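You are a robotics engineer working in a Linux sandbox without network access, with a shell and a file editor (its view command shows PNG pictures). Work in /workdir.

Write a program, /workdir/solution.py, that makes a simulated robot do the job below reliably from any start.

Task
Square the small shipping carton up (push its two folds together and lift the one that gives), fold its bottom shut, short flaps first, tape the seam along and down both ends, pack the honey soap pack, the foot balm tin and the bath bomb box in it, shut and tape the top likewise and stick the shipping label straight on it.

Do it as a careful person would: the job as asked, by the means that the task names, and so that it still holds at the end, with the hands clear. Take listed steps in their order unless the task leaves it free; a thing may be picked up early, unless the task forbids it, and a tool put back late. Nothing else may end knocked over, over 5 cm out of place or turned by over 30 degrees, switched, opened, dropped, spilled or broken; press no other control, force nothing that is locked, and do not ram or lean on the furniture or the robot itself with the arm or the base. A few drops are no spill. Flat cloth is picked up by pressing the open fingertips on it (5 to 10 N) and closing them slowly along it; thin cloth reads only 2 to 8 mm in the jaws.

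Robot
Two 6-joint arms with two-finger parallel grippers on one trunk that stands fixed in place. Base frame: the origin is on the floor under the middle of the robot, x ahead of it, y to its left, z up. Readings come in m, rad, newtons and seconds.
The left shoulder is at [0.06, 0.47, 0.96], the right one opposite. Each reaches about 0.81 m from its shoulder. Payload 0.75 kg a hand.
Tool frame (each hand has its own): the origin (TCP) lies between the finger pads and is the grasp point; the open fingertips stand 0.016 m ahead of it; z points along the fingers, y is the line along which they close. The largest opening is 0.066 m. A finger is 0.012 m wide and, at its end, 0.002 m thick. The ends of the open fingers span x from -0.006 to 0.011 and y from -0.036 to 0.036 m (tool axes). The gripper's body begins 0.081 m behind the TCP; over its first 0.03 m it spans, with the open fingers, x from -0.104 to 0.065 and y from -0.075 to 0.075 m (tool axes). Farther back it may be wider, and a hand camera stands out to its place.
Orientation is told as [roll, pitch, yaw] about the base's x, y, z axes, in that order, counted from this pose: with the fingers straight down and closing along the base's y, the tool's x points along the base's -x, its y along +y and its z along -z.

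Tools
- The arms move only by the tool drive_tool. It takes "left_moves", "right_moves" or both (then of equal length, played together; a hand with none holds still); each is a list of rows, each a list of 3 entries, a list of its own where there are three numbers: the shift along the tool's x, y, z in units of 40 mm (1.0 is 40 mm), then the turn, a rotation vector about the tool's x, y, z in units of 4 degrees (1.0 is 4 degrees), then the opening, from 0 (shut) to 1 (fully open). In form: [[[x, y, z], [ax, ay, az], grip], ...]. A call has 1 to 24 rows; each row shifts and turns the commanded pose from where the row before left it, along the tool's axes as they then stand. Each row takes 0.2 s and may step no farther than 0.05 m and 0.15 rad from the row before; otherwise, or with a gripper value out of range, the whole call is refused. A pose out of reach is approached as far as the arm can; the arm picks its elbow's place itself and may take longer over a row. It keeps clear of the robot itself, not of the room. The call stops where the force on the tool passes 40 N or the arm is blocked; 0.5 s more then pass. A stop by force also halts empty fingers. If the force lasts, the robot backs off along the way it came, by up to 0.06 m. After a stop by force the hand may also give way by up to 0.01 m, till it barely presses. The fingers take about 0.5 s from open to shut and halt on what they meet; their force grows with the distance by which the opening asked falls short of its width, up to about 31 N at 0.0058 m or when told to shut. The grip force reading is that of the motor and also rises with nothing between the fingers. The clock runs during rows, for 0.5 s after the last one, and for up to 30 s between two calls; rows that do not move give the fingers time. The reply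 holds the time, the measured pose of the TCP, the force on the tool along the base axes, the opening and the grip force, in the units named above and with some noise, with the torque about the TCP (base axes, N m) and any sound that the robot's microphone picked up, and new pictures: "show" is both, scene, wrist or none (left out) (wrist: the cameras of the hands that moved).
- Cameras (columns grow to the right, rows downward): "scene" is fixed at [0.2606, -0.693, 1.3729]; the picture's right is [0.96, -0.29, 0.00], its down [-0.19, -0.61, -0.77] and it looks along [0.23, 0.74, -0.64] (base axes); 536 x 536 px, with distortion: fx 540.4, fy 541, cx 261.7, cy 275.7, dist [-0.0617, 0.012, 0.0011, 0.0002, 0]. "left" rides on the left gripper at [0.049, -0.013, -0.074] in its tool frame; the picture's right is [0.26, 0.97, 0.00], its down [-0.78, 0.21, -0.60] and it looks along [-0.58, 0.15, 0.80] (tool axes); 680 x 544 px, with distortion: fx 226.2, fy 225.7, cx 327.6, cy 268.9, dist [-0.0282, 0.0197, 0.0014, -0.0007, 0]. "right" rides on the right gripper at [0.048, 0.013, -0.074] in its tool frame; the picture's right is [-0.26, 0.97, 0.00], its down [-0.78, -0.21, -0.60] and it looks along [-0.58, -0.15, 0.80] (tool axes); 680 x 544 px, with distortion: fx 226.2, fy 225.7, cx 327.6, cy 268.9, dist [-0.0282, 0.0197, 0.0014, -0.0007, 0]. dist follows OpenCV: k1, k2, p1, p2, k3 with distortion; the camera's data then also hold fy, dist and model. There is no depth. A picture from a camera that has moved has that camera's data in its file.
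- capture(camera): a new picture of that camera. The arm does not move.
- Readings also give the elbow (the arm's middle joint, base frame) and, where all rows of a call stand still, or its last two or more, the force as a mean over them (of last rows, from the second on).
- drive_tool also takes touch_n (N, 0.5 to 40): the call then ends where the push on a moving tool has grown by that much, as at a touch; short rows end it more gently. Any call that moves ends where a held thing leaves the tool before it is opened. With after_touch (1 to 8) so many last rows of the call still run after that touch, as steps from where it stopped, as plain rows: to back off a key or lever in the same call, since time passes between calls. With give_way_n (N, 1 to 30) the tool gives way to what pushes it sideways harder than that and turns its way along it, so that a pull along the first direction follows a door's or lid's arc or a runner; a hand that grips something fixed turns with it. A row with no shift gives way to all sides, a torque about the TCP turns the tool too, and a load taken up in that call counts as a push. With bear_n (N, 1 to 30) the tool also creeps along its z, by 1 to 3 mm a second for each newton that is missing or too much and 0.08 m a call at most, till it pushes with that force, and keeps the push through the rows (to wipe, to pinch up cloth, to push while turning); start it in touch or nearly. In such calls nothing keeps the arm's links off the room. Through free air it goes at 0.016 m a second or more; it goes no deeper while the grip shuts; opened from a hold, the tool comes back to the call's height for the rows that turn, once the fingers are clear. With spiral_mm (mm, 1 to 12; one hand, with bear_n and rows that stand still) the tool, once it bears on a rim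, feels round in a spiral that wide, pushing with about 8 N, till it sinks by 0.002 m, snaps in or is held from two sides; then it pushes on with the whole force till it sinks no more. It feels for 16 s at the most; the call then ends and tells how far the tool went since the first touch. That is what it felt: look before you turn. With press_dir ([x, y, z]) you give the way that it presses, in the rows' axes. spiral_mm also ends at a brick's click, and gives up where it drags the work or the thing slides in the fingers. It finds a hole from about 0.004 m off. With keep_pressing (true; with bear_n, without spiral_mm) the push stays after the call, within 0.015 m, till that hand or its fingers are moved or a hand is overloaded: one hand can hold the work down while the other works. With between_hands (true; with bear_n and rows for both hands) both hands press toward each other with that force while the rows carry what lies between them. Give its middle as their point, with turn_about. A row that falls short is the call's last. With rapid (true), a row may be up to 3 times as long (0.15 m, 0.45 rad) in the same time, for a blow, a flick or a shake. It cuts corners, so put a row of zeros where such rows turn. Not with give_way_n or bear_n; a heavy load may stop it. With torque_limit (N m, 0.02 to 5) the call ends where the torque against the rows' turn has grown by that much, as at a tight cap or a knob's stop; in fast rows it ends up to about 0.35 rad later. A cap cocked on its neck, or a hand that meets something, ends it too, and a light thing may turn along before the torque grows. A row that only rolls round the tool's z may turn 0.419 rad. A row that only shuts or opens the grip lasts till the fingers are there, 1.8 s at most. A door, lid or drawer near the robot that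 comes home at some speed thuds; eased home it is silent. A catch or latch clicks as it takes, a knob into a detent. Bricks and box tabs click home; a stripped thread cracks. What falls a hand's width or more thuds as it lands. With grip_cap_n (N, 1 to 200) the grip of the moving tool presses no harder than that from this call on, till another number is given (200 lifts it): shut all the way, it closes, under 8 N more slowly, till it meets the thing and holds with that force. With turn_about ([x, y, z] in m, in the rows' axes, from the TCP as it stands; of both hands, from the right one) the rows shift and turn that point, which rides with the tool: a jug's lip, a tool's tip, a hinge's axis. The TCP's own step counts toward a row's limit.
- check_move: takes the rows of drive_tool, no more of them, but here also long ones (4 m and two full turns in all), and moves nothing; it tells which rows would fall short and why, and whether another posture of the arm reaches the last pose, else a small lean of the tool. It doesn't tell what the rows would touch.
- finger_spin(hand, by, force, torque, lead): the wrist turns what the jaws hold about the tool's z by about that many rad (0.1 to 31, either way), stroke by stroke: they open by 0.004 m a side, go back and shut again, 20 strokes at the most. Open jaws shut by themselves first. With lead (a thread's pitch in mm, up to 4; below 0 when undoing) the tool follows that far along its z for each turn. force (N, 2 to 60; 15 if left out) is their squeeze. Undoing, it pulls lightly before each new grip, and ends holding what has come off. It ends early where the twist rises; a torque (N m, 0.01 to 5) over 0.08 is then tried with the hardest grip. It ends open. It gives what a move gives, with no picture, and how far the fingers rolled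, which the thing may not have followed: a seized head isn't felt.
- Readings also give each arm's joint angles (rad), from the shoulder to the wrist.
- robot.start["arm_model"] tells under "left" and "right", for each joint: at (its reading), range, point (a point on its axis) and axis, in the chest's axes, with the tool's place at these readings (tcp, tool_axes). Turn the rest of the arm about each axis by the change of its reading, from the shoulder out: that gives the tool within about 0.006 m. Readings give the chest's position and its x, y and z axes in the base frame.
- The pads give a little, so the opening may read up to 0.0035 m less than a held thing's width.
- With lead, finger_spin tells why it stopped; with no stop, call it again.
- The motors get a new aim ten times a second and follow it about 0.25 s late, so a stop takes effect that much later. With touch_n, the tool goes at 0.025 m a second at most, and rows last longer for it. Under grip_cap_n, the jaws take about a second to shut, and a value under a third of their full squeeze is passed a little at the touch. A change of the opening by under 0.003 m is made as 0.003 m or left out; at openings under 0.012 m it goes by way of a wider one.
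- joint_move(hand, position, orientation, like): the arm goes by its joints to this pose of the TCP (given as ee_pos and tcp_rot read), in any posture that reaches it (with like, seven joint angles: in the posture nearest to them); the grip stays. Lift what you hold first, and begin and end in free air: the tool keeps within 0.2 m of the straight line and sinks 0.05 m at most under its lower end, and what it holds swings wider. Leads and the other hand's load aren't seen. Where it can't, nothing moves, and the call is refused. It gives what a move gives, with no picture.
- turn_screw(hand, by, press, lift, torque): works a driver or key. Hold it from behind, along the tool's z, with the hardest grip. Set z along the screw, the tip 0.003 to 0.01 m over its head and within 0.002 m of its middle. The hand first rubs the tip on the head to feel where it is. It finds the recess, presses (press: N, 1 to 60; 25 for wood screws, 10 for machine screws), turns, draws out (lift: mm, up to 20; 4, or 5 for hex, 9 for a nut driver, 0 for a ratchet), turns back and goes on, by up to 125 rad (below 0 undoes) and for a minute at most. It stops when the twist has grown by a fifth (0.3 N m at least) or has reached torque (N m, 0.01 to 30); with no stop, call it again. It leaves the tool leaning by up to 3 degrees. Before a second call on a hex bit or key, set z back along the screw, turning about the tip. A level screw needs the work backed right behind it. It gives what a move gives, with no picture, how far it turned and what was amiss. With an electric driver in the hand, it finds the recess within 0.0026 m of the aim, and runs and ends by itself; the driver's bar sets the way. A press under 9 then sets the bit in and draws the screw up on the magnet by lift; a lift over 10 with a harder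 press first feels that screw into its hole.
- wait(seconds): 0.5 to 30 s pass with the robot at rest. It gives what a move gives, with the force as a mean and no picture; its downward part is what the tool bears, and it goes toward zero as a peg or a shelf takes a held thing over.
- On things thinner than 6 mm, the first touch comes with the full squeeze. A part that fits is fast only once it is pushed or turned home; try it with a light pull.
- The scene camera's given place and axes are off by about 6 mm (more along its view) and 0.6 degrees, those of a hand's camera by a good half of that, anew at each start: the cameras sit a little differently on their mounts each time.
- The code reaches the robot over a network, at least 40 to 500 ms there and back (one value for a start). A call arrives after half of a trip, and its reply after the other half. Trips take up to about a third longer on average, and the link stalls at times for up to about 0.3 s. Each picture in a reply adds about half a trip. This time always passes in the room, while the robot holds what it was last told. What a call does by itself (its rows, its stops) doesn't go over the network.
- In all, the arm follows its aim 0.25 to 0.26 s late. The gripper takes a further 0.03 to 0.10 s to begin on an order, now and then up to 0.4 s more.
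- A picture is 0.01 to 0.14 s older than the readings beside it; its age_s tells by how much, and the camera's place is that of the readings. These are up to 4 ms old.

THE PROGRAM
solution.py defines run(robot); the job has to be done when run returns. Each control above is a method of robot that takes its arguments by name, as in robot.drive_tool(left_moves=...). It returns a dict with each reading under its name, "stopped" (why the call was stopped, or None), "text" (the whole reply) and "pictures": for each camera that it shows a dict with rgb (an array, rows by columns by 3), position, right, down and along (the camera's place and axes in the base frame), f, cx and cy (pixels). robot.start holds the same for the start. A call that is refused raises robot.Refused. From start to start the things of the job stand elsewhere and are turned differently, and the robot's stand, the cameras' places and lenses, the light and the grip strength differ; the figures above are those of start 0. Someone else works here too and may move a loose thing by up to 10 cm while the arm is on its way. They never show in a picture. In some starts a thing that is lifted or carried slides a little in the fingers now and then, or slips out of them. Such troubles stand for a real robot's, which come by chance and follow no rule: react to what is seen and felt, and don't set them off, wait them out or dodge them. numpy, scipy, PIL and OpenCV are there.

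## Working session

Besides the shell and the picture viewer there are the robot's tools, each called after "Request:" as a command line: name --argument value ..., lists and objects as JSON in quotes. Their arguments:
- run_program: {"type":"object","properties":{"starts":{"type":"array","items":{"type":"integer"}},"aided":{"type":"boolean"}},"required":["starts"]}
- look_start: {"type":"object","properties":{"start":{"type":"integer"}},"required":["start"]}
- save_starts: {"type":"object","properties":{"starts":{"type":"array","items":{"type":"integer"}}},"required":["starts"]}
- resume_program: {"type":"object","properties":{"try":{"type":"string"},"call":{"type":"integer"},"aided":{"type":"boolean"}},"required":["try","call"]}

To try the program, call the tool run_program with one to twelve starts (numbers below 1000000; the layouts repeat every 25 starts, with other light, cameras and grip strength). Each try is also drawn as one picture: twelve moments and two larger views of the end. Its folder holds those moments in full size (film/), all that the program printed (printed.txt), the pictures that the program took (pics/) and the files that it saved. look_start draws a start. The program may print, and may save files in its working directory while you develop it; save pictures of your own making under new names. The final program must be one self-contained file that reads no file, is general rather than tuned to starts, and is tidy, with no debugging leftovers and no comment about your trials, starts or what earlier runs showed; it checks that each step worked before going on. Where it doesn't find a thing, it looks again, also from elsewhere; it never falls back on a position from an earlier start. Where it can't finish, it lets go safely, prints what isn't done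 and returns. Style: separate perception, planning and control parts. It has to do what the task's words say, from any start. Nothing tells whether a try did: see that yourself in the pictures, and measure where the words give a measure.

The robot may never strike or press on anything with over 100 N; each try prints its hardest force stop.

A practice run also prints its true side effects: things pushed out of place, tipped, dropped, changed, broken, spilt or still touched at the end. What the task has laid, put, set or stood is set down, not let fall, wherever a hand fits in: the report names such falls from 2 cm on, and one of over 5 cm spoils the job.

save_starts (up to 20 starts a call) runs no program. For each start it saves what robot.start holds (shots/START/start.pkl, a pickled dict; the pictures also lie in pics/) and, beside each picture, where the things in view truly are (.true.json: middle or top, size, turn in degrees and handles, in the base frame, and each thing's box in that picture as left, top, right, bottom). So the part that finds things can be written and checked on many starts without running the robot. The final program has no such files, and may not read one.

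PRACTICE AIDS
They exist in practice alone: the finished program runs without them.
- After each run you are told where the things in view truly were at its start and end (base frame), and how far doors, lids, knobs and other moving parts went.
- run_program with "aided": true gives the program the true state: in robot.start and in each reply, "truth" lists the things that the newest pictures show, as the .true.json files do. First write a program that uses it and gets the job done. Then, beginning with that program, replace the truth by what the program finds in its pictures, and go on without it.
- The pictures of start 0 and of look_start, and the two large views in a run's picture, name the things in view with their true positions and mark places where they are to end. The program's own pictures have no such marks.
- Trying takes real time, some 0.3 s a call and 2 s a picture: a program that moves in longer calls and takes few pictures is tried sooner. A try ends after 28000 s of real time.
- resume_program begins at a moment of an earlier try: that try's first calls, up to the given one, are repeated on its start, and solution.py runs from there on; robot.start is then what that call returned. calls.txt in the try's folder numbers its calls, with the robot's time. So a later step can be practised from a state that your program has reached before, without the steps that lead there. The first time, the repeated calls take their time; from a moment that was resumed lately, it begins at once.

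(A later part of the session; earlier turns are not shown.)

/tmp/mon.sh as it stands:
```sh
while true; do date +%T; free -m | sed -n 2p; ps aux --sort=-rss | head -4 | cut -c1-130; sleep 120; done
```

Request:
run_program --starts '[0,1,2,4,5,7,8,9,12,13,18,20]' --aided true

```text
start 0: the program ran to its end; ended at 2083 s after 1305 calls; force stops 0; side effects: none; picture: runs/072_start0/film.png
truly, at the start (base frame, m): small shipping carton middle [0.489, -0.068, 0.742], turned -96.0 degrees; honey soap pack middle [0.422, 0.128, 0.754], turned -180.0 degrees; small shipping carton inside top [0.445, -0.063, 0.818], turned -96.0 degrees; foot balm tin middle [0.593, 0.111, 0.756], turned -70.0 degrees; bath bomb box middle [0.514, 0.258, 0.761], turned 99.0 degrees; shipping label middle [0.625, 0.243, 0.815], turned -98.0 degrees; small shipping carton front bottom flap middle [0.401, -0.058, 0.742], turned to 0.0 degrees (shut 90.0, open 0.0); small shipping carton back bottom flap middle [0.385, -0.207, 0.751], turned to 0.0 degrees (shut 90.0, open 0.0); small shipping carton left bottom flap middle [0.409, -0.024, 0.748], turned to 0.0 degrees (shut 90.0, open 0.0); label feeder middle [0.651, 0.239, 0.777], turned -98.0 degrees; small shipping carton right bottom flap middle [0.385, -0.243, 0.744], turned to -0.0 degrees (shut 90.0, open 0.0); small shipping carton left wall middle [0.493, -0.033, 0.748], turned to 2.0 degrees (shut 90.0, open 0.0); small shipping carton back wall middle [0.474, -0.217, 0.751], turned to 178.0 degrees (shut 90.0, open 0.0); small shipping carton right wall middle [0.47, -0.252, 0.744], turned to 2.0 degrees (shut 90.0, open 0.0); small shipping carton left top flap middle [0.578, -0.042, 0.748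], turned to 0.0 degrees (shut 90.0, open 0.0); small shipping carton front top flap middle [0.578, -0.077, 0.742], turned to 0.0 degrees (shut 90.0, open 0.0)
truly, at the end (base frame, m): small shipping carton middle [0.485, 0.066, 0.792], turned -32.0 degrees; shipping label middle [0.47, 0.032, 0.845], turned -121.0 degrees; blue tape gun middle [0.599, -0.483, 0.769], turned -18.0 degrees
truly, parts that move: small shipping carton front bottom flap turns from 90 (shut) to 0 (open) degrees: 0 at the start, -0.3 to 90.8 on the way, 90 at the end; small shipping carton back bottom flap turns from 90 (shut) to 0 (open) degrees: 0 at the start, 0 to 90.8 on the way, 90 at the end; small shipping carton left bottom flap turns from 90 (shut) to 0 (open) degrees: 0 at the start, -1.8 to 158.4 on the way, 89.7 at the end; small shipping carton right bottom flap turns from 90 (shut) to 0 (open) degrees: -0 at the start, -0.7 to 162.7 on the way, 89.7 at the end; small shipping carton left wall turns from 90 (shut) to 0 (open) degrees: 2 at the start, 2 to 135 on the way, 89.7 at the end; small shipping carton back wall turns from 90 (shut) to 0 (open) degrees: 178 at the start, 45 to 178 on the way, 90.3 at the end; small shipping carton right wall turns from 90 (shut) to 0 (open) degrees: 2 at the start, 2 to 135 on the way, 89.7 at the end; small shipping carton left top flap turns from 90 (shut) to 0 (open) degrees: 0 at the start, 0 to 157.6 on the way, 95.6 at the end

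start 1: the program did not end by itself; ended at 119 s after 66 calls; force stops 0; side effects: none; picture: runs/072_start1/film.png
truly, at the start (base frame, m): honey soap pack middle [0.479, 0.144, 0.754], turned -164.0 degrees; small shipping carton inside top [0.433, -0.214, 0.818], turned -107.0 degrees; foot balm tin middle [0.449, 0.007, 0.756], turned 46.0 degrees; bath bomb box middle [0.363, 0.075, 0.761], turned 100.0 degrees; shipping label middle [0.585, 0.075, 0.815], turned -90.0 degrees; small shipping carton left bottom flap middle [0.405, -0.169, 0.748], turned to 0.0 degrees (shut 90.0, open 0.0); small shipping carton front bottom flap middle [0.391, -0.202, 0.742], turned to 0.0 degrees (shut 90.0, open 0.0); small shipping carton back bottom flap middle [0.347, -0.345, 0.751], turned to 0.0 degrees (shut 90.0, open 0.0); small shipping carton left wall middle [0.486, -0.194, 0.748], turned to 2.0 degrees (shut 90.0, open 0.0); small shipping carton right bottom flap middle [0.341, -0.38, 0.744], turned to -0.0 degrees (shut 90.0, open 0.0); small shipping carton back wall middle [0.432, -0.371, 0.751], turned to 178.0 degrees (shut 90.0, open 0.0); small shipping carton right wall middle [0.422, -0.405, 0.744], turned to 2.0 degrees (shut 90.0, open 0.0); small shipping carton left top flap middle [0.568, -0.219, 0.748], turned to 0.0 degrees (shut 90.0, open 0.0); small shipping carton front top flap middle [0.561, -0.253, 0.742], turned to 0.0 degrees (shut 90.0, open 0.0); small shipping carton back top flap middle [0.517, -0.397, 0.751], turned to 0.0 degrees (shut 90.0, open 0.0); label feeder middle [0.611, 0.075, 0.777], turned -90.0 degrees
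truly, at the end (base frame, m): small shipping carton middle [0.476, -0.227, 0.742], turned -107.0 degrees; honey soap pack middle [0.479, 0.144, 0.754], turned -164.0 degrees; small shipping carton inside top [0.433, -0.214, 0.818], turned -107.0 degrees; foot balm tin middle [0.449, 0.007, 0.756], turned 46.0 degrees; bath bomb box middle [0.363, 0.075, 0.761], turned 100.0 degrees; shipping label middle [0.585, 0.075, 0.815], turned -90.0 degrees; label feeder middle [0.611, 0.075, 0.777], turned -90.0 degrees; small shipping carton left bottom flap middle [0.405, -0.169, 0.748], turned to 0.0 degrees (shut 90.0, open 0.0); small shipping carton left wall middle [0.486, -0.194, 0.748], turned to 2.0 degrees (shut 90.0, open 0.0); small shipping carton right bottom flap middle [0.341, -0.38, 0.744], turned to -0.0 degrees (shut 90.0, open 0.0); small shipping carton back bottom flap middle [0.347, -0.345, 0.751], turned to 0.0 degrees (shut 90.0, open 0.0); small shipping carton right wall middle [0.422, -0.405, 0.744], turned to 2.0 degrees (shut 90.0, open 0.0); small shipping carton back wall middle [0.432, -0.371, 0.751], turned to 178.0 degrees (shut 90.0, open 0.0); small shipping carton front bottom flap middle [0.391, -0.202, 0.742], turned to 0.0 degrees (shut 90.0, open 0.0); small shipping carton left top flap middle [0.568, -0.219, 0.748], turned to 0.0 degrees (shut 90.0, open 0.0); small shipping carton right top flap middle [0.503, -0.429, 0.744], turned to -0.0 degrees (shut 90.0, open 0.0)
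truly, parts that move: small shipping carton left bottom flap turns from 90 (shut) to 0 (open) degrees: 0 at the start, 0 to 0 on the way, 0 at the end; small shipping carton front bottom flap turns from 90 (shut) to 0 (open) degrees: 0 at the start, 0 to 0 on the way, 0 at the end; small shipping carton back bottom flap turns from 90 (shut) to 0 (open) degrees: 0 at the start, 0 to 0 on the way, 0 at the end; small shipping carton left wall turns from 90 (shut) to 0 (open) degrees: 2 at the start, 2 to 2 on the way, 2 at the end; small shipping carton right bottom flap turns from 90 (shut) to 0 (open) degrees: -0 at the start, -0 to -0 on the way, -0 at the end; small shipping carton back wall turns from 90 (shut) to 0 (open) degrees: 178 at the start, 178 to 178 on the way, 178 at the end; small shipping carton right wall turns from 90 (shut) to 0 (open) degrees: 2 at the start, 2 to 2 on the way, 2 at the end; small shipping carton left top flap turns from 90 (shut) to 0 (open) degrees: 0 at the start, 0 to 0 on the way, 0 at the end

start 2: the program ran to its end; ended at 2177 s after 1258 calls; force stops 0; side effects: none; picture: runs/072_start2/film.png
truly, at the start (base frame, m): small shipping carton middle [0.445, -0.145, 0.742], turned -90.0 degrees; honey soap pack middle [0.461, 0.181, 0.754], turned 15.0 degrees; small shipping carton inside top [0.4, -0.145, 0.818], turned -90.0 degrees; foot balm tin middle [0.426, 0.086, 0.756], turned -16.0 degrees; bath bomb box middle [0.329, 0.103, 0.761], turned 121.0 degrees; shipping label middle [0.585, 0.125, 0.815], turned -90.0 degrees; small shipping carton left bottom flap middle [0.36, -0.11, 0.748], turned to 0.0 degrees (shut 90.0, open 0.0); small shipping carton front bottom flap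 middle [0.356, -0.145, 0.742], turned to 0.0 degrees (shut 90.0, open 0.0); small shipping carton back bottom flap middle [0.356, -0.295, 0.751], turned to 0.0 degrees (shut 90.0, open 0.0); small shipping carton left wall middle [0.445, -0.11, 0.748], turned to 2.0 degrees (shut 90.0, open 0.0); small shipping carton back wall middle [0.445, -0.295, 0.751], turned to 178.0 degrees (shut 90.0, open 0.0); label feeder middle [0.611, 0.125, 0.777], turned -90.0 degrees; small shipping carton left top flap middle [0.53, -0.11, 0.748], turned to 0.0 degrees (shut 90.0, open 0.0); small shipping carton front top flap middle [0.534, -0.145, 0.742], turned to 0.0 degrees (shut 90.0, open 0.0); small shipping carton back top flap middle [0.534, -0.295, 0.751], turned to 0.0 degrees (shut 90.0, open 0.0)
truly, at the end (base frame, m): small shipping carton middle [0.446, 0.015, 0.792], turned -30.0 degrees; shipping label middle [0.428, -0.021, 0.845], turned -120.0 degrees; blue tape gun middle [0.49, -0.561, 0.769], turned 4.0 degrees; small shipping carton back top flap middle [0.387, -0.084, 0.843], turned to 90.0 degrees (shut 90.0, open 0.0); small shipping carton back wall middle [0.368, -0.117, 0.792], turned to 89.6 degrees (shut 90.0, open 0.0)
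truly, parts that move: small shipping carton left bottom flap turns from 90 (shut) to 0 (open) degrees: 0 at the start, 0 to 159.1 on the way, 89.7 at the end; small shipping carton front bottom flap turns from 90 (shut) to 0 (open) degrees: 0 at the start, 0 to 90.7 on the way, 90 at the end; small shipping carton back bottom flap turns from 90 (shut) to 0 (open) degrees: 0 at the start, 0 to 90.6 on the way, 90 at the end; small shipping carton left wall turns from 90 (shut) to 0 (open) degrees: 2 at the start, 2 to 135 on the way, 90.4 at the end; small shipping carton back wall turns from 90 (shut) to 0 (open) degrees: 178 at the start, 45 to 178 on the way, 89.6 at the end; small shipping carton left top flap turns from 90 (shut) to 0 (open) degrees: 0 at the start, -0.2 to 158.8 on the way, 96 at the end; small shipping carton front top flap turns from 90 (shut) to 0 (open) degrees: 0 at the start, -73.1 to 90.8 on the way, 90.7 at the end; small shipping carton back top flap turns from 90 (shut) to 0 (open) degrees: 0 at the start, -73.5 to 90.7 on the way, 90 at the end

start 4: the program ran to its end; ended at 970 s after 624 calls; force stops 0; side effects: none; picture: runs/072_start4/film.png
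truly, at the start (base frame, m): small shipping carton middle [0.441, -0.173, 0.742], turned -83.0 degrees; honey soap pack middle [0.434, 0.201, 0.754], turned 27.0 degrees; small shipping carton inside top [0.397, -0.179, 0.818], turned -83.0 degrees; foot balm tin middle [0.61, -0.058, 0.756], turned 176.0 degrees; bath bomb box middle [0.452, 0.019, 0.761], turned -149.0 degrees; shipping label middle [0.561, 0.109, 0.815], turned -102.0 degrees; small shipping carton back wall middle [0.46, -0.322, 0.751], turned to 178.0 degrees (shut 90.0, open 0.0); small shipping carton back bottom flap middle [0.372, -0.333, 0.751], turned to 0.0 degrees (shut 90.0, open 0.0); small shipping carton left bottom flap middle [0.353, -0.149, 0.748], turned to 0.0 degrees (shut 90.0, open 0.0); small shipping carton left wall middle [0.437, -0.138, 0.748], turned to 2.0 degrees (shut 90.0, open 0.0); small shipping carton back top flap middle [0.548, -0.311, 0.751], turned to 0.0 degrees (shut 90.0, open 0.0); label feeder middle [0.587, 0.104, 0.777], turned -102.0 degrees; small shipping carton front bottom flap middle [0.353, -0.184, 0.742], turned to 0.0 degrees (shut 90.0, open 0.0); small shipping carton left top flap middle [0.521, -0.128, 0.748], turned to 0.0 degrees (shut 90.0, open 0.0); small shipping carton front top flap middle [0.529, -0.162, 0.742], turned to 0.0 degrees (shut 90.0, open 0.0); blue tape gun middle [0.554, -0.596, 0.769], turned 5.0 degrees
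truly, at the end (base frame, m): small shipping carton middle [0.414, -0.124, 0.866], turned -40.0 degrees; honey soap pack middle [0.489, 0.381, 0.754], turned -12.0 degrees; small shipping carton inside top [0.463, -0.065, 0.911], turned -40.0 degrees; foot balm tin middle [0.591, 0.382, 0.756], turned 179.0 degrees; bath bomb box middle [0.389, 0.379, 0.761], turned -104.0 degrees; shipping label middle [0.561, 0.109, 0.815], turned -102.0 degrees; small shipping carton back bottom flap middle [0.489, -0.027, 0.94], turned to 53.1 degrees (shut 90.0, open 0.0); small shipping carton front bottom flap middle [0.433, -0.1, 0.94], turned to 53.4 degrees (shut 90.0, open 0.0); small shipping carton left bottom flap middle [0.405, -0.015, 0.91], turned to 95.5 degrees (shut 90.0, open 0.0); blue tape gun middle [0.434, -0.674, 0.769], turned 31.0 degrees; small shipping carton right bottom flap middle [0.517, -0.112, 0.908], turned to 98.1 degrees (shut 90.0, open 0.0); small shipping carton left wall middle [0.375, 0.008, 0.866], turned to 91.6 degrees (shut 90.0, open 0.0); small shipping carton back wall middle [0.509, -0.003, 0.866], turned to 88.4 degrees (shut 90.0, open 0.0); small shipping carton right wall middle [0.547, -0.135, 0.866], turned to 91.6 degrees (shut 90.0, open 0.0); small shipping carton left top flap middle [0.375, 0.008, 0.782], turned to -0.0 degrees (shut 90.0, open 0.0); small shipping carton front top flap middle [0.414, -0.123, 0.778], turned to 1.5 degrees (shut 90.0, open 0.0)
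truly, parts that move: small shipping carton back wall turns from 90 (shut) to 0 (open) degrees: 178 at the start, 45 to 178 on the way, 88.4 at the end; small shipping carton back bottom flap turns from 90 (shut) to 0 (open) degrees: 0 at the start, -0.1 to 90.5 on the way, 53.1 at the end; small shipping carton left bottom flap turns from 90 (shut) to 0 (open) degrees: 0 at the start, 0 to 159.6 on the way, 95.5 at the end; small shipping carton left wall turns from 90 (shut) to 0 (open) degrees: 2 at the start, 2 to 135 on the way, 91.6 at the end; small shipping carton back top flap turns from 90 (shut) to 0 (open) degrees: 0 at the start, -0.9 to 4.8 on the way, 1.3 at the end; small shipping carton front bottom flap turns from 90 (shut) to 0 (open) degrees: 0 at the start, -0.3 to 90.5 on the way, 53.4 at the end; small shipping carton left top flap turns from 90 (shut) to 0 (open) degrees: 0 at the start, -1.2 to 2.1 on the way, -0 at the end; small shipping carton front top flap turns from 90 (shut) to 0 (open) degrees: 0 at the start, -3.4 to 4.2 on the way, 1.5 at the end
gave up at tape the seam of the bottom

start 5: the program ran to its end; ended at 2701 s after 1502 calls; force stops 0; side effects: none; picture: runs/072_start5/film.png
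truly, at the start (base frame, m): small shipping carton middle [0.416, -0.253, 0.742], turned -110.0 degrees; honey soap pack middle [0.484, -0.078, 0.754], turned -1.0 degrees; small shipping carton inside top [0.374, -0.238, 0.818], turned -110.0 degrees; foot balm tin middle [0.418, 0.122, 0.756], turned -98.0 degrees; bath bomb box middle [0.357, -0.032, 0.761], turned 17.0 degrees; shipping label middle [0.572, 0.047, 0.815], turned -107.0 degrees; small shipping carton back top flap middle [0.449, -0.424, 0.751], turned to 0.0 degrees (shut 90.0, open 0.0); small shipping carton back wall middle [0.365, -0.394, 0.751], turned to 178.0 degrees (shut 90.0, open 0.0); small shipping carton front top flap middle [0.5, -0.283, 0.742], turned to 0.0 degrees (shut 90.0, open 0.0); small shipping carton left top flap middle [0.508, -0.249, 0.748], turned to 0.0 degrees (shut 90.0, open 0.0); small shipping carton left wall middle [0.428, -0.22, 0.748], turned to 2.0 degrees (shut 90.0, open 0.0); small shipping carton back bottom flap middle [0.281, -0.364, 0.751], turned to 0.0 degrees (shut 90.0, open 0.0); small shipping carton left bottom flap middle [0.348, -0.191, 0.748], turned to 0.0 degrees (shut 90.0, open 0.0); label feeder middle [0.597, 0.04, 0.777], turned -107.0 degrees; small shipping carton front bottom flap middle [0.332, -0.223, 0.742], turned to 0.0 degrees (shut 90.0, open 0.0); leaflet middle [0.758, -0.426, 0.873], turned -97.0 degrees
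truly, at the end (base frame, m): small shipping carton middle [0.415, 0.07, 0.792], turned -45.0 degrees; honey soap pack middle [0.367, -0.027, 0.761], turned 44.0 degrees; small shipping carton inside top [0.361, 0.016, 0.748], turned -45.0 degrees; foot balm tin middle [0.318, 0.011, 0.762], turned -99.0 degrees; bath bomb box middle [0.369, 0.057, 0.767], turned -44.0 degrees; shipping label middle [0.572, 0.047, 0.815], turned -107.0 degrees; small shipping carton right top flap middle [0.441, -0.065, 0.877], turned to 0.2 degrees (shut 90.0, open 0.0); small shipping carton left top flap middle [0.282, 0.094, 0.877], turned to -1.3 degrees (shut 90.0, open 0.0); small shipping carton right wall middle [0.441, -0.065, 0.792], turned to 88.6 degrees (shut 90.0, open 0.0); small shipping carton front top flap middle [0.431, 0.086, 0.874], turned to -35.9 degrees (shut 90.0, open 0.0); small shipping carton back top flap middle [0.293, -0.057, 0.874], turned to -36.7 degrees (shut 90.0, open 0.0); small shipping carton left wall middle [0.283, 0.093, 0.792], turned to 88.6 degrees (shut 90.0, open 0.0); small shipping carton right bottom flap middle [0.413, -0.038, 0.746], turned to 90.0 degrees (shut 90.0, open 0.0); small shipping carton back wall middle [0.309, -0.041, 0.792], turned to 91.4 degrees (shut 90.0, open 0.0); small shipping carton front bottom flap middle [0.388, 0.043, 0.742], turned to 90.2 degrees (shut 90.0, open 0.0); label feeder middle [0.597, 0.04, 0.777], turned -107.0 degrees
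truly, parts that move: small shipping carton back top flap turns from 90 (shut) to 0 (open) degrees: 0 at the start, -73.4 to 1.5 on the way, -36.7 at the end; small shipping carton back wall turns from 90 (shut) to 0 (open) degrees: 178 at the start, 45.1 to 178 on the way, 91.4 at the end; small shipping carton front top flap turns from 90 (shut) to 0 (open) degrees: 0 at the start, -72.1 to 5.5 on the way, -35.9 at the end; small shipping carton left top flap turns from 90 (shut) to 0 (open) degrees: 0 at the start, -1.3 to 0.4 on the way, -1.3 at the end; small shipping carton left wall turns from 90 (shut) to 0 (open) degrees: 2 at the start, 2 to 134.9 on the way, 88.6 at the end; small shipping carton back bottom flap turns from 90 (shut) to 0 (open) degrees: 0 at the start, -0.5 to 90.8 on the way, 90.3 at the end; small shipping carton left bottom flap turns from 90 (shut) to 0 (open) degrees: 0 at the start, -0.3 to 158.3 on the way, 90 at the end; small shipping carton front bottom flap turns from 90 (shut) to 0 (open) degrees: 0 at the start, 0 to 90.8 on the way, 90.2 at the end
crash at fold the short flaps of the top

start 7: the simulator could not run this start; take another

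start 8: the simulator could not run this start; take another

start 9: the program did not end by itself; ended at 90 s after 65 calls; force stops 0; side effects: none; picture: runs/072_start9/film.png
truly, at the start (base frame, m): small shipping carton middle [0.511, -0.163, 0.742], turned -112.0 degrees; honey soap pack middle [0.459, 0.25, 0.754], turned 117.0 degrees; small shipping carton inside top [0.47, -0.147, 0.818], turned -112.0 degrees; foot balm tin middle [0.479, 0.039, 0.756], turned -75.0 degrees; bath bomb box middle [0.565, 0.243, 0.761], turned 146.0 degrees; shipping label middle [0.596, 0.081, 0.815], turned -68.0 degrees; small shipping carton back bottom flap middle [0.373, -0.27, 0.751], turned to 0.0 degrees (shut 90.0, open 0.0); small shipping carton front bottom flap middle [0.428, -0.13, 0.742], turned to 0.0 degrees (shut 90.0, open 0.0); small shipping carton left bottom flap middle [0.445, -0.099, 0.748], turned to 0.0 degrees (shut 90.0, open 0.0); small shipping carton back wall middle [0.456, -0.302, 0.751], turned to 178.0 degrees (shut 90.0, open 0.0); small shipping carton left wall middle [0.524, -0.131, 0.748], turned to 2.0 degrees (shut 90.0, open 0.0); small shipping carton back top flap middle [0.538, -0.335, 0.751], turned to 0.0 degrees (shut 90.0, open 0.0); short divider middle [0.525, 0.92, 0.762], turned -90.0 degrees; small shipping carton front top flap middle [0.594, -0.196, 0.742], turned to 0.0 degrees (shut 90.0, open 0.0); small shipping carton left top flap middle [0.603, -0.162, 0.748], turned to 0.0 degrees (shut 90.0, open 0.0); bamboo wall panel middle [0.525, 1.0, 0.773], turned -90.0 degrees
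truly, at the end (base frame, m): small shipping carton middle [0.511, -0.163, 0.742], turned -112.0 degrees; honey soap pack middle [0.459, 0.25, 0.754], turned 117.0 degrees; small shipping carton inside top [0.47, -0.147, 0.818], turned -112.0 degrees; foot balm tin middle [0.479, 0.039, 0.756], turned -75.0 degrees; bath bomb box middle [0.565, 0.243, 0.761], turned 146.0 degrees; shipping label middle [0.596, 0.081, 0.815], turned -68.0 degrees; small shipping carton right bottom flap middle [0.364, -0.304, 0.744], turned to -0.0 degrees (shut 90.0, open 0.0); small shipping carton right wall middle [0.443, -0.335, 0.744], turned to 2.0 degrees (shut 90.0, open 0.0); small shipping carton back bottom flap middle [0.373, -0.27, 0.751], turned to 0.0 degrees (shut 90.0, open 0.0); small shipping carton back wall middle [0.456, -0.302, 0.751], turned to 178.0 degrees (shut 90.0, open 0.0); small shipping carton right top flap middle [0.522, -0.367, 0.744], turned to -0.0 degrees (shut 90.0, open 0.0); small shipping carton back top flap middle [0.538, -0.335, 0.751], turned to 0.0 degrees (shut 90.0, open 0.0); blue tape gun middle [0.563, -0.517, 0.769], turned -4.0 degrees
truly, parts that move: small shipping carton back bottom flap turns from 90 (shut) to 0 (open) degrees: 0 at the start, 0 to 0 on the way, 0 at the end; small shipping carton front bottom flap turns from 90 (shut) to 0 (open) degrees: 0 at the start, 0 to 0 on the way, 0 at the end; small shipping carton left bottom flap turns from 90 (shut) to 0 (open) degrees: 0 at the start, 0 to 0 on the way, 0 at the end; small shipping carton back wall turns from 90 (shut) to 0 (open) degrees: 178 at the start, 178 to 178 on the way, 178 at the end; small shipping carton left wall turns from 90 (shut) to 0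 (open) degrees: 2 at the start, 2 to 2 on the way, 2 at the end; small shipping carton back top flap turns from 90 (shut) to 0 (open) degrees: 0 at the start, 0 to 0 on the way, 0 at the end; small shipping carton front top flap turns from 90 (shut) to 0 (open) degrees: 0 at the start, 0 to 0 on the way, 0 at the end; small shipping carton left top flap turns from 90 (shut) to 0 (open) degrees: 0 at the start, 0 to 0 on the way, 0 at the end

start 12: the program ran to its end; ended at 2056 s after 1190 calls; force stops 2, the hardest at 46 N; side effects: gift gun is still touched; picture: runs/072_start12/film.png
truly, at the start (base frame, m): honey soap pack middle [0.385, 0.106, 0.754], turned 3.0 degrees; small shipping carton inside top [0.4, -0.145, 0.818], turned -90.0 degrees; foot balm tin middle [0.34, 0.031, 0.756], turned 69.0 degrees; bath bomb box middle [0.366, 0.178, 0.761], turned -86.0 degrees; shipping label middle [0.585, 0.125, 0.815], turned -90.0 degrees; small shipping carton left bottom flap middle [0.36, -0.11, 0.748], turned to 0.0 degrees (shut 90.0, open 0.0); small shipping carton front bottom flap middle [0.356, -0.145, 0.742], turned to 0.0 degrees (shut 90.0, open 0.0); small shipping carton left wall middle [0.445, -0.11, 0.748], turned to 2.0 degrees (shut 90.0, open 0.0); small shipping carton back bottom flap middle [0.356, -0.295, 0.751], turned to 0.0 degrees (shut 90.0, open 0.0); small shipping carton back wall middle [0.445, -0.295, 0.751], turned to 178.0 degrees (shut 90.0, open 0.0); small shipping carton left top flap middle [0.53, -0.11, 0.748], turned to 0.0 degrees (shut 90.0, open 0.0); small shipping carton front top flap middle [0.534, -0.145, 0.742], turned to 0.0 degrees (shut 90.0, open 0.0); label feeder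 middle [0.611, 0.125, 0.777], turned -90.0 degrees
truly, at the end (base frame, m): small shipping carton middle [0.449, 0.046, 0.792], turned -34.0 degrees; bath bomb box middle [0.445, -0.004, 0.767], turned -35.0 degrees; shipping label middle [0.585, 0.125, 0.815], turned -90.0 degrees; blue tape gun middle [0.416, -0.629, 0.769], turned 39.0 degrees; small shipping carton front top flap middle [0.427, 0.014, 0.843], turned to 90.6 degrees (shut 90.0, open 0.0); small shipping carton right top flap middle [0.466, -0.058, 0.835], turned to 95.9 degrees (shut 90.0, open 0.0); small shipping carton left top flap middle [0.343, 0.024, 0.835], turned to 95.7 degrees (shut 90.0, open 0.0); small shipping carton back top flap middle [0.382, -0.049, 0.843], turned to 90.5 degrees (shut 90.0, open 0.0); small shipping carton right wall middle [0.497, -0.08, 0.792], turned to 90.7 degrees (shut 90.0, open 0.0); label feeder middle [0.611, 0.125, 0.777], turned -90.0 degrees; small shipping carton left wall middle [0.312, 0.045, 0.792], turned to 90.7 degrees (shut 90.0, open 0.0); small shipping carton right bottom flap middle [0.466, -0.058, 0.745], turned to 89.7 degrees (shut 90.0, open 0.0); small shipping carton back wall middle [0.361, -0.08, 0.792], turned to 89.3 degrees (shut 90.0, open 0.0)
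truly, parts that move: small shipping carton left bottom flap turns from 90 (shut) to 0 (open) degrees: 0 at the start, 0 to 158.9 on the way, 89.7 at the end; small shipping carton front bottom flap turns from 90 (shut) to 0 (open) degrees: 0 at the start, 0 to 90.7 on the way, 90 at the end; small shipping carton left wall turns from 90 (shut) to 0 (open) degrees: 2 at the start, 2 to 135 on the way, 90.7 at the end; small shipping carton back bottom flap turns from 90 (shut) to 0 (open) degrees: 0 at the start, 0 to 90.7 on the way, 90 at the end; small shipping carton back wall turns from 90 (shut) to 0 (open) degrees: 178 at the start, 45 to 178 on the way, 89.3 at the end; small shipping carton left top flap turns from 90 (shut) to 0 (open) degrees: 0 at the start, 0 to 158.5 on the way, 95.7 at the end; small shipping carton front top flap turns from 90 (shut) to 0 (open) degrees: 0 at the start, -72.8 to 90.6 on the way, 90.6 at the end; small shipping carton back top flap turns from 90 (shut) to 0 (open) degrees: 0 at the start, -72.9 to 90.6 on the way, 90.5 at the end
gave up at tape the seam of the top

start 13: the program ran to its end; ended at 343 s after 155 calls; force stops 0; side effects: none; picture: runs/072_start13/film.png
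truly, at the start (base frame, m): honey soap pack middle [0.395, 0.269, 0.754], turned -20.0 degrees; small shipping carton inside top [0.391, -0.15, 0.818], turned -101.0 degrees; foot balm tin middle [0.383, 0.039, 0.756], turned 147.0 degrees; bath bomb box middle [0.485, 0.061, 0.761], turned 40.0 degrees; shipping label middle [0.535, 0.212, 0.815], turned -93.0 degrees; small shipping carton left bottom flap middle [0.358, -0.108, 0.748], turned to 0.0 degrees (shut 90.0, open 0.0); small shipping carton front bottom flap middle [0.348, -0.142, 0.742], turned to 0.0 degrees (shut 90.0, open 0.0); small shipping carton left wall middle [0.441, -0.124, 0.748], turned to 2.0 degrees (shut 90.0, open 0.0); small shipping carton back bottom flap middle [0.32, -0.289, 0.751], turned to 0.0 degrees (shut 90.0, open 0.0); small shipping carton back wall middle [0.407, -0.306, 0.751], turned to 178.0 degrees (shut 90.0, open 0.0); small shipping carton left top flap middle [0.525, -0.14, 0.748], turned to 0.0 degrees (shut 90.0, open 0.0); small shipping carton front top flap middle [0.522, -0.175, 0.742], turned to 0.0 degrees (shut 90.0, open 0.0); small shipping carton back top flap middle [0.494, -0.323, 0.751], turned to 0.0 degrees (shut 90.0, open 0.0); leaflet middle [0.687, -0.198, 0.873], turned -90.0 degrees; label feeder middle [0.561, 0.211, 0.777], turned -93.0 degrees
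truly, at the end (base frame, m): small shipping carton middle [0.435, -0.159, 0.742], turned -101.0 degrees; honey soap pack middle [0.498, 0.43, 0.754], turned -6.0 degrees; small shipping carton inside top [0.391, -0.15, 0.818], turned -101.0 degrees; foot balm tin middle [0.472, 0.33, 0.756], turned 160.0 degrees; bath bomb box middle [0.395, 0.405, 0.761], turned 169.0 degrees; shipping label middle [0.542, 0.231, 0.815], turned -121.0 degrees; small shipping carton left bottom flap middle [0.358, -0.108, 0.748], turned to 0.0 degrees (shut 90.0, open 0.0); small shipping carton front bottom flap middle [0.348, -0.142, 0.742], turned to 0.0 degrees (shut 90.0, open 0.0); small shipping carton left wall middle [0.441, -0.124, 0.748], turned to 2.0 degrees (shut 90.0, open 0.0); small shipping carton back bottom flap middle [0.32, -0.289, 0.751], turned to 0.0 degrees (shut 90.0, open 0.0); small shipping carton right bottom flap middle [0.317, -0.325, 0.744], turned to -0.0 degrees (shut 90.0, open 0.0); small shipping carton back wall middle [0.407, -0.306, 0.751], turned to 178.0 degrees (shut 90.0, open 0.0); small shipping carton left top flap middle [0.525, -0.14, 0.748], turned to 0.0 degrees (shut 90.0, open 0.0); small shipping carton front top flap middle [0.522, -0.175, 0.742], turned to 0.0 degrees (shut 90.0, open 0.0); small shipping carton back top flap middle [0.494, -0.323, 0.751], turned to 0.0 degrees (shut 90.0, open 0.0); blue tape gun middle [0.468, -0.526, 0.769], turned 9.0 degrees
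truly, parts that move: small shipping carton left bottom flap turns from 90 (shut) to 0 (open) degrees: 0 at the start, 0 to 0 on the way, 0 at the end; small shipping carton front bottom flap turns from 90 (shut) to 0 (open) degrees: 0 at the start, 0 to 0 on the way, 0 at the end; small shipping carton left wall turns from 90 (shut) to 0 (open) degrees: 2 at the start, 2 to 2 on the way, 2 at the end; small shipping carton back bottom flap turns from 90 (shut) to 0 (open) degrees: 0 at the start, 0 to 0 on the way, 0 at the end; small shipping carton back wall turns from 90 (shut) to 0 (open) degrees: 178 at the start, 178 to 178 on the way, 178 at the end; small shipping carton left top flap turns from 90 (shut) to 0 (open) degrees: 0 at the start, 0 to 0 on the way, 0 at the end; small shipping carton front top flap turns from 90 (shut) to 0 (open) degrees: 0 at the start, 0 to 0 on the way, 0 at the end; small shipping carton back top flap turns from 90 (shut) to 0 (open) degrees: 0 at the start, 0 to 0 on the way, 0 at the end
gave up at square the carton up

start 18: the program ran to its end; ended at 2246 s after 1390 calls; force stops 0; side effects: none; picture: runs/072_start18/film.png
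truly, at the start (base frame, m): small shipping carton middle [0.453, -0.266, 0.742], turned -23.0 degrees; honey soap pack middle [0.423, 0.132, 0.754], turned 119.0 degrees; small shipping carton inside top [0.435, -0.307, 0.818], turned -23.0 degrees; foot balm tin middle [0.374, -0.065, 0.756], turned -134.0 degrees; bath bomb box middle [0.379, 0.036, 0.761], turned 95.0 degrees; shipping label middle [0.572, -0.024, 0.815], turned -101.0 degrees; small shipping carton left bottom flap middle [0.387, -0.331, 0.748], turned to 0.0 degrees (shut 90.0, open 0.0); small shipping carton left wall middle [0.42, -0.252, 0.748], turned to 2.0 degrees (shut 90.0, open 0.0); small shipping carton front bottom flap middle [0.418, -0.348, 0.742], turned to 0.0 degrees (shut 90.0, open 0.0); small shipping carton left top flap middle [0.453, -0.174, 0.748], turned to 0.0 degrees (shut 90.0, open 0.0); small shipping carton front top flap middle [0.487, -0.184, 0.742], turned to 0.0 degrees (shut 90.0, open 0.0); small shipping carton back bottom flap middle [0.557, -0.406, 0.751], turned to 0.0 degrees (shut 90.0, open 0.0); small shipping carton back wall middle [0.591, -0.324, 0.751], turned to 178.0 degrees (shut 90.0, open 0.0); small shipping carton back top flap middle [0.625, -0.242, 0.751], turned to 0.0 degrees (shut 90.0, open 0.0); label feeder middle [0.597, -0.029, 0.777], turned -101.0 degrees
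truly, at the end (base frame, m): small shipping carton middle [0.446, -0.11, 0.792], turned -30.0 degrees; shipping label middle [0.434, -0.144, 0.845], turned -119.0 degrees; small shipping carton back top flap middle [0.387, -0.21, 0.843], turned to 89.9 degrees (shut 90.0, open 0.0); small shipping carton back wall middle [0.368, -0.243, 0.792], turned to 89.8 degrees (shut 90.0, open 0.0); small shipping carton right top flap middle [0.471, -0.213, 0.835], turned to 96.4 degrees (shut 90.0, open 0.0); small shipping carton left top flap middle [0.343, -0.14, 0.835], turned to 95.5 degrees (shut 90.0, open 0.0); small shipping carton front top flap middle [0.427, -0.143, 0.843], turned to 90.7 degrees (shut 90.0, open 0.0); small shipping carton right wall middle [0.504, -0.233, 0.792], turned to 90.2 degrees (shut 90.0, open 0.0); blue tape gun middle [0.504, -0.627, 0.769], turned -6.0 degrees; small shipping carton left wall middle [0.31, -0.121, 0.792], turned to 90.2 degrees (shut 90.0, open 0.0)
truly, parts that move: small shipping carton left bottom flap turns from 90 (shut) to 0 (open) degrees: 0 at the start, -1.1 to 159 on the way, 89.7 at the end; small shipping carton left wall turns from 90 (shut) to 0 (open) degrees: 2 at the start, 2 to 135 on the way, 90.2 at the end; small shipping carton front bottom flap turns from 90 (shut) to 0 (open) degrees: 0 at the start, -0.2 to 90.8 on the way, 90 at the end; small shipping carton left top flap turns from 90 (shut) to 0 (open) degrees: 0 at the start, 0 to 158 on the way, 95.5 at the end; small shipping carton front top flap turns from 90 (shut) to 0 (open) degrees: 0 at the start, -71.8 to 90.8 on the way, 90.7 at the end; small shipping carton back bottom flap turns from 90 (shut) to 0 (open) degrees: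 0 at the start, -5.1 to 90.7 on the way, 90 at the end; small shipping carton back wall turns from 90 (shut) to 0 (open) degrees: 178 at the start, 45 to 178 on the way, 89.8 at the end; small shipping carton back top flap turns from 90 (shut) to 0 (open) degrees: 0 at the start, -74 to 90.7 on the way, 89.9 at the end

start 20: the simulator could not run this start; take another
```

```bash
cd /workdir; pkill -f mon.sh; head -30 /tmp/mon.txt; cat /tmp/dry.txt | cut -c1-260
```

```text
16:19:59
Mem:            3984         398        3460          13         356        3585
USER       PID %CPU %MEM    VSZ   RSS TTY      STAT START   TIME COMMAND
root         1  0.3  0.3  67452 14636 ?        S<Ll 06:26   2:20 /process_api --firecracker-init --addr 0.0.0.0:2024 --max-ws-buff
agent      446  0.0  0.1   6000  5076 ?        Ss   06:26   0:01 bash /dev/fd/3
16:21:59
Mem:            3984         451        3403          13         360        3532
USER       PID %CPU %MEM    VSZ   RSS TTY      STAT START   TIME COMMAND
16:23:59
Mem:            3984        1675        2105          13         434        2309
USER       PID %CPU %MEM    VSZ   RSS TTY      STAT START   TIME COMMAND
16:25:59
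Mem:            3984        3552         220          13         443         432
USER       PID %CPU %MEM    VSZ   RSS TTY      STAT START   TIME COMMAND
16:32:29
Mem:            3984        3727         311          13         140         257
USER       PID %CPU %MEM    VSZ   RSS TTY      STAT START   TIME COMMAND
1 OK cpu 20 sim 1343 S(41,-2,-65) P(40,3,-46) | ho(49,42) ba(59,42) fo(49,32) | drag(41,-29,-90) drag(37,-23,-90) | lug(41,-2,-65) | | lug(43,-3,-36) | | clamp(43,-9,-36) clamp(43,-9,-106) | lug(43,-1,-42) two(43,-1,-42) lug(40,3,-46) ho(40,-1) fo(35,3) ba(40,
0 OK cpu 28 sim 1260 S(46,-2,-58) P(43,5,-63) | ba(49,42) ho(44,35) fo(39,45) | drag(47,-14,-102) | lug(46,-2,-58) | | lug(48,-8,-41) | | clamp(48,-8,-111) | lug(47,-9,-30) two(47,-9,-30) lug(43,5,-63) ho(46,4) fo(38,7) ba(44,9) | | lug(46,-1,-33) | | | |
2 OK cpu 15 sim 1315 S(42,-2,-45) P(38,2,-60) | ho(49,42) ba(59,42) fo(49,32) | drag(42,-22,-100) drag(39,-23,-100) | lug(42,-2,-45) | | lug(43,-3,-34) | | clamp(43,-3,-104) | lug(39,2,-42) two(39,2,-42) ho(35,3) fo(39,-2) lug(38,2,-60) ba(42,1) | | lug(41,-1,
3 FAIL stick the label on: the carton cannot be brought into reach bring:249<label:256 carton(41,3,-28) cpu 20 sim 1203 S(41,-2,-65) P(41,4,-45) | ho(49,42) fo(59,42) ba(49,32) | drag(50,-23,-80) drag(48,-16,-80) | lug(41,-2,-65) | | lug(43,-3,-36) | | clamp(4
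5 OK cpu 17 sim 1328 S(39,-2,-50) P(37,1,-45) | fo(49,32) ba(59,32) ho(37,5) ho(39,30) | drag(36,-30,-90) drag(36,-26,-90) | lug(39,-2,-50) | | lug(39,-4,-33) | | clamp(39,-4,-103) | lug(38,-5,-42) two(38,-5,-42) lug(37,1,-45) ho(32,2) fo(41,2) ba(36,-3) | | l
4 OK cpu 34 sim 1373 S(43,-6,-84) P(40,8,-90) | ho(49,37) ba(39,37) fo(39,5) fo(59,37) | drag(44,-25,-87) | lug(44,-20,-87) | lug(43,-6,-84) | lug(49,-8,-41) | | clamp(49,-14,-36) clamp(49,-14,-106) | lug(46,-4,-20) two(46,-4,-20) lug(40,8,-90) ho(42,11) fo(36
6 OK cpu 25 sim 1332 S(42,-2,-45) P(38,2,-60) | ho(49,22) ba(37,25) fo(37,-3) fo(59,25) | drag(36,-33,-93) drag(37,-25,-93) | lug(42,-2,-45) | | lug(43,-3,-34) | | clamp(43,-3,-104) | lug(43,-2,-42) two(43,-2,-42) lug(38,2,-60) ho(34,3) fo(36,-2) ba(42,1) | | 
7 OK cpu 25 sim 1377 S(42,-2,-45) P(38,2,-60) | fo(49,35) ba(39,35) ho(59,35) | drag(39,-31,-88) drag(39,-31,-90) drag(37,-19,-90) | lug(42,-2,-45) | | lug(43,-3,-34) | | clamp(42,-6,-50) clamp(42,-6,-120) | lug(42,1,-44) two(42,1,-44) lug(38,2,-60) ho(34,3) f
8 OK cpu 29 sim 1332 S(44,-3,-48) P(42,5,-60) | ho(49,27) ba(37,27) fo(37,5) fo(62,27) | drag(41,-28,-88) drag(42,-25,-88) | lug(41,-10,-28) | lug(42,-4,-55) | lug(44,-3,-36) | | clamp(44,-3,-106) | lug(42,4,-45) two(42,4,-45) ho(42,-0) fo(37,4) ba(42,8) | | l
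9 OK cpu 41 sim 1359 S(46,-2,-58) P(43,5,-63) | ho(49,40) ba(59,40) fo(39,40) | drag(46,-24,-101) drag(44,-24,-90) drag(39,-14,-90) |20s lug(46,-2,-58) | | lug(48,-8,-41) | | clamp(48,-8,-111) | lug(44,-6,-70) lug(46,-4,-28) two(46,-4,-28) lug(43,5,-63) ho(46,
11 OK cpu 16 sim 1280 S(39,-2,-50) P(37,1,-45) | ho(49,42) ba(59,42) fo(49,32) | drag(37,-22,-88) | lug(39,-2,-50) | | lug(39,-4,-33) | | clamp(39,-4,-103) | lug(39,5,-44) two(39,5,-44) ho(35,5) fo(43,5) ba(39,1) | | lug(37,-3,-38) | | clamp(38,-6,-30) | |
10 OK cpu 36 sim 1372 S(36,-5,-45) P(34,-2,-46) | ba(49,32) ho(59,32) fo(37,5) fo(39,32) | drag(30,-28,-103) drag(32,-28,-103) | lug(36,-5,-45) | | lug(36,-6,-34) | | clamp(33,-9,-50) clamp(33,-9,-120) | lug(34,-8,-29) two(34,-8,-29) lug(34,-2,-46) ho(34,-6) f
12 OK cpu 16 sim 1290 S(44,-3,-48) P(42,5,-60) | ba(49,42) ho(57,37) fo(47,32) | drag(40,-23,-90) | lug(44,-3,-48) | | lug(44,-3,-36) | | clamp(44,-3,-106) | lug(40,2,-40) two(40,2,-40) lug(42,5,-60) ho(45,4) fo(37,6) ba(43,9) | | lug(42,-1,-32) | | clamp(42,-
14 OK cpu 19 sim 1307 S(39,-2,-50) P(37,1,-45) | ho(49,35) ba(59,35) fo(37,5) fo(39,35) | drag(35,-27,-102) | lug(39,-2,-50) | | lug(40,-4,-33) | | clamp(40,-4,-103) | lug(40,2,-44) two(40,2,-44) lug(37,1,-45) ho(32,2) fo(41,2) ba(36,-3) | | lug(39,-2,-33) | |
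13 OK cpu 43 sim 1273 S(42,-2,-45) P(38,2,-60) | ho(49,42) ba(39,42) fo(44,32) |23s drag(41,-23,-97) | lug(42,-2,-45) | | lug(42,-3,-34) | | clamp(42,-3,-104) | lug(40,-12,-42) two(40,-12,-42) lug(38,2,-60) ho(34,3) fo(36,-2) ba(42,1) | | lug(40,-6,-41) | | | 
15 OK cpu 18 sim 1265 S(44,-3,-48) P(42,5,-60) | ho(49,27) ba(62,27) fo(37,27) | drag(40,-23,-95) | lug(44,-3,-48) | | lug(44,-3,-36) | | clamp(44,-3,-106) | lug(40,2,-40) two(40,2,-40) ho(41,-2) fo(36,2) ba(40,7) | | lug(42,-1,-32) | | clamp(42,-6,-30) | |
17 FAIL pack the goods: the work is out of reach make_way:128<ready:137<take:153<move_good:172<move_good:13<park:194<pack:249 carton(37,2,-45) cpu 20 sim 726 S(40,-2,-50) P(37,2,-45) | ho(49,40) ba(59,40) | drag(36,-15,-100) drag(34,-19,-100) | lug(40,-2,-50) 
16 OK cpu 30 sim 1317 S(41,-2,-65) P(41,4,-45) | ho(49,37) fo(39,37) ba(37,5) ba(49,27) | drag(36,-19,-75) drag(33,-21,-94) drag(36,-19,-94) | lug(41,-2,-65) | | lug(43,-3,-36) | | clamp(43,-3,-106) | lug(40,4,-27) two(40,4,-27) ho(36,3) fo(41,0) lug(41,4,-45)
19 OK cpu 31 sim 1353 S(38,-2,-50) P(36,1,-46) | ho(49,40) fo(59,40) ba(39,40) | drag(37,-18,-103) drag(32,-12,-103) |17s lug(38,-2,-50) | | lug(38,-4,-33) | | clamp(38,-9,-50) clamp(38,-9,-120) | lug(38,-1,-44) two(38,-1,-44) lug(36,1,-46) ho(31,1) fo(35,-3) 
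18 OK cpu 45 sim 1421 S(40,-5,-65) P(37,2,-75) | ho(49,30) ba(62,30) fo(37,30) | drag(47,-32,-53) drag(41,-30,-83) drag(37,-30,-97) drag(37,-15,-97) |23s lug(38,-5,-67) | lug(40,-5,-65) | lug(42,-11,-42) | | clamp(40,-15,-62) clamp(40,-15,-132) | lug(40,-11,-4
20 OK cpu 21 sim 1289 S(47,-2,-66) P(45,7,-60) | ho(49,40) ba(59,40) fo(39,40) | drag(48,-22,-87) | lug(47,-7,-27) | lug(47,-2,-66) | lug(49,-8,-41) | | clamp(49,-8,-111) | lug(46,-8,-26) two(46,-8,-26) lug(45,7,-60) ho(48,6) fo(40,8) ba(46,12) | | lug(46,-1,-
21 OK cpu 25 sim 1321 S(46,-1,-86) P(49,11,-30) | ho(49,42) ba(59,42) fo(47,32) | drag(48,-16,-82) | lug(47,-6,-112) | lug(46,-1,-86) | lug(51,-7,-44) | | clamp(51,-7,-114) | lug(49,-8,-19) two(49,-8,-19) lug(49,11,-30) ho(50,7) fo(44,10) ba(48,15) | lug(46,5,
22 OK cpu 40 sim 1342 S(36,-5,-55) P(32,-1,-60) | ho(49,30) fo(62,30) ba(37,30) | drag(36,-31,-87) drag(35,-24,-87) |19s lug(30,-19,-87) | lug(29,-13,-85) | lug(35,-15,-49) | | clamp(34,-15,-119) | lug(38,-8,-42) two(38,-8,-42) lug(32,-1,-60) ho(28,0) fo(31,-5
24 OK cpu 89 sim 1298 S(47,-2,-66) P(45,7,-60) | fo(49,42) ho(57,37) ba(39,42) | drag(49,-18,-85) | lug(48,-3,-25) | lug(48,-1,-66) | lug(49,-8,-41) | | clamp(49,-8,-111) | lug(46,-11,-26) two(46,-11,-26) lug(45,7,-60) ho(48,6) fo(40,8) ba(46,12) |58s | lug(46
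23 FAIL stick the label on: the carton cannot be brought into reach bring:249<label:256 carton(36,-17,-44) cpu 126 sim 1273 S(34,1,-35) P(33,2,-50) | fo(49,42) ho(57,37) ba(44,50) | drag(32,-35,-102) drag(33,2,-102) | lug(34,1,-35) | | lug(34,1,-25) | | clamp(
```

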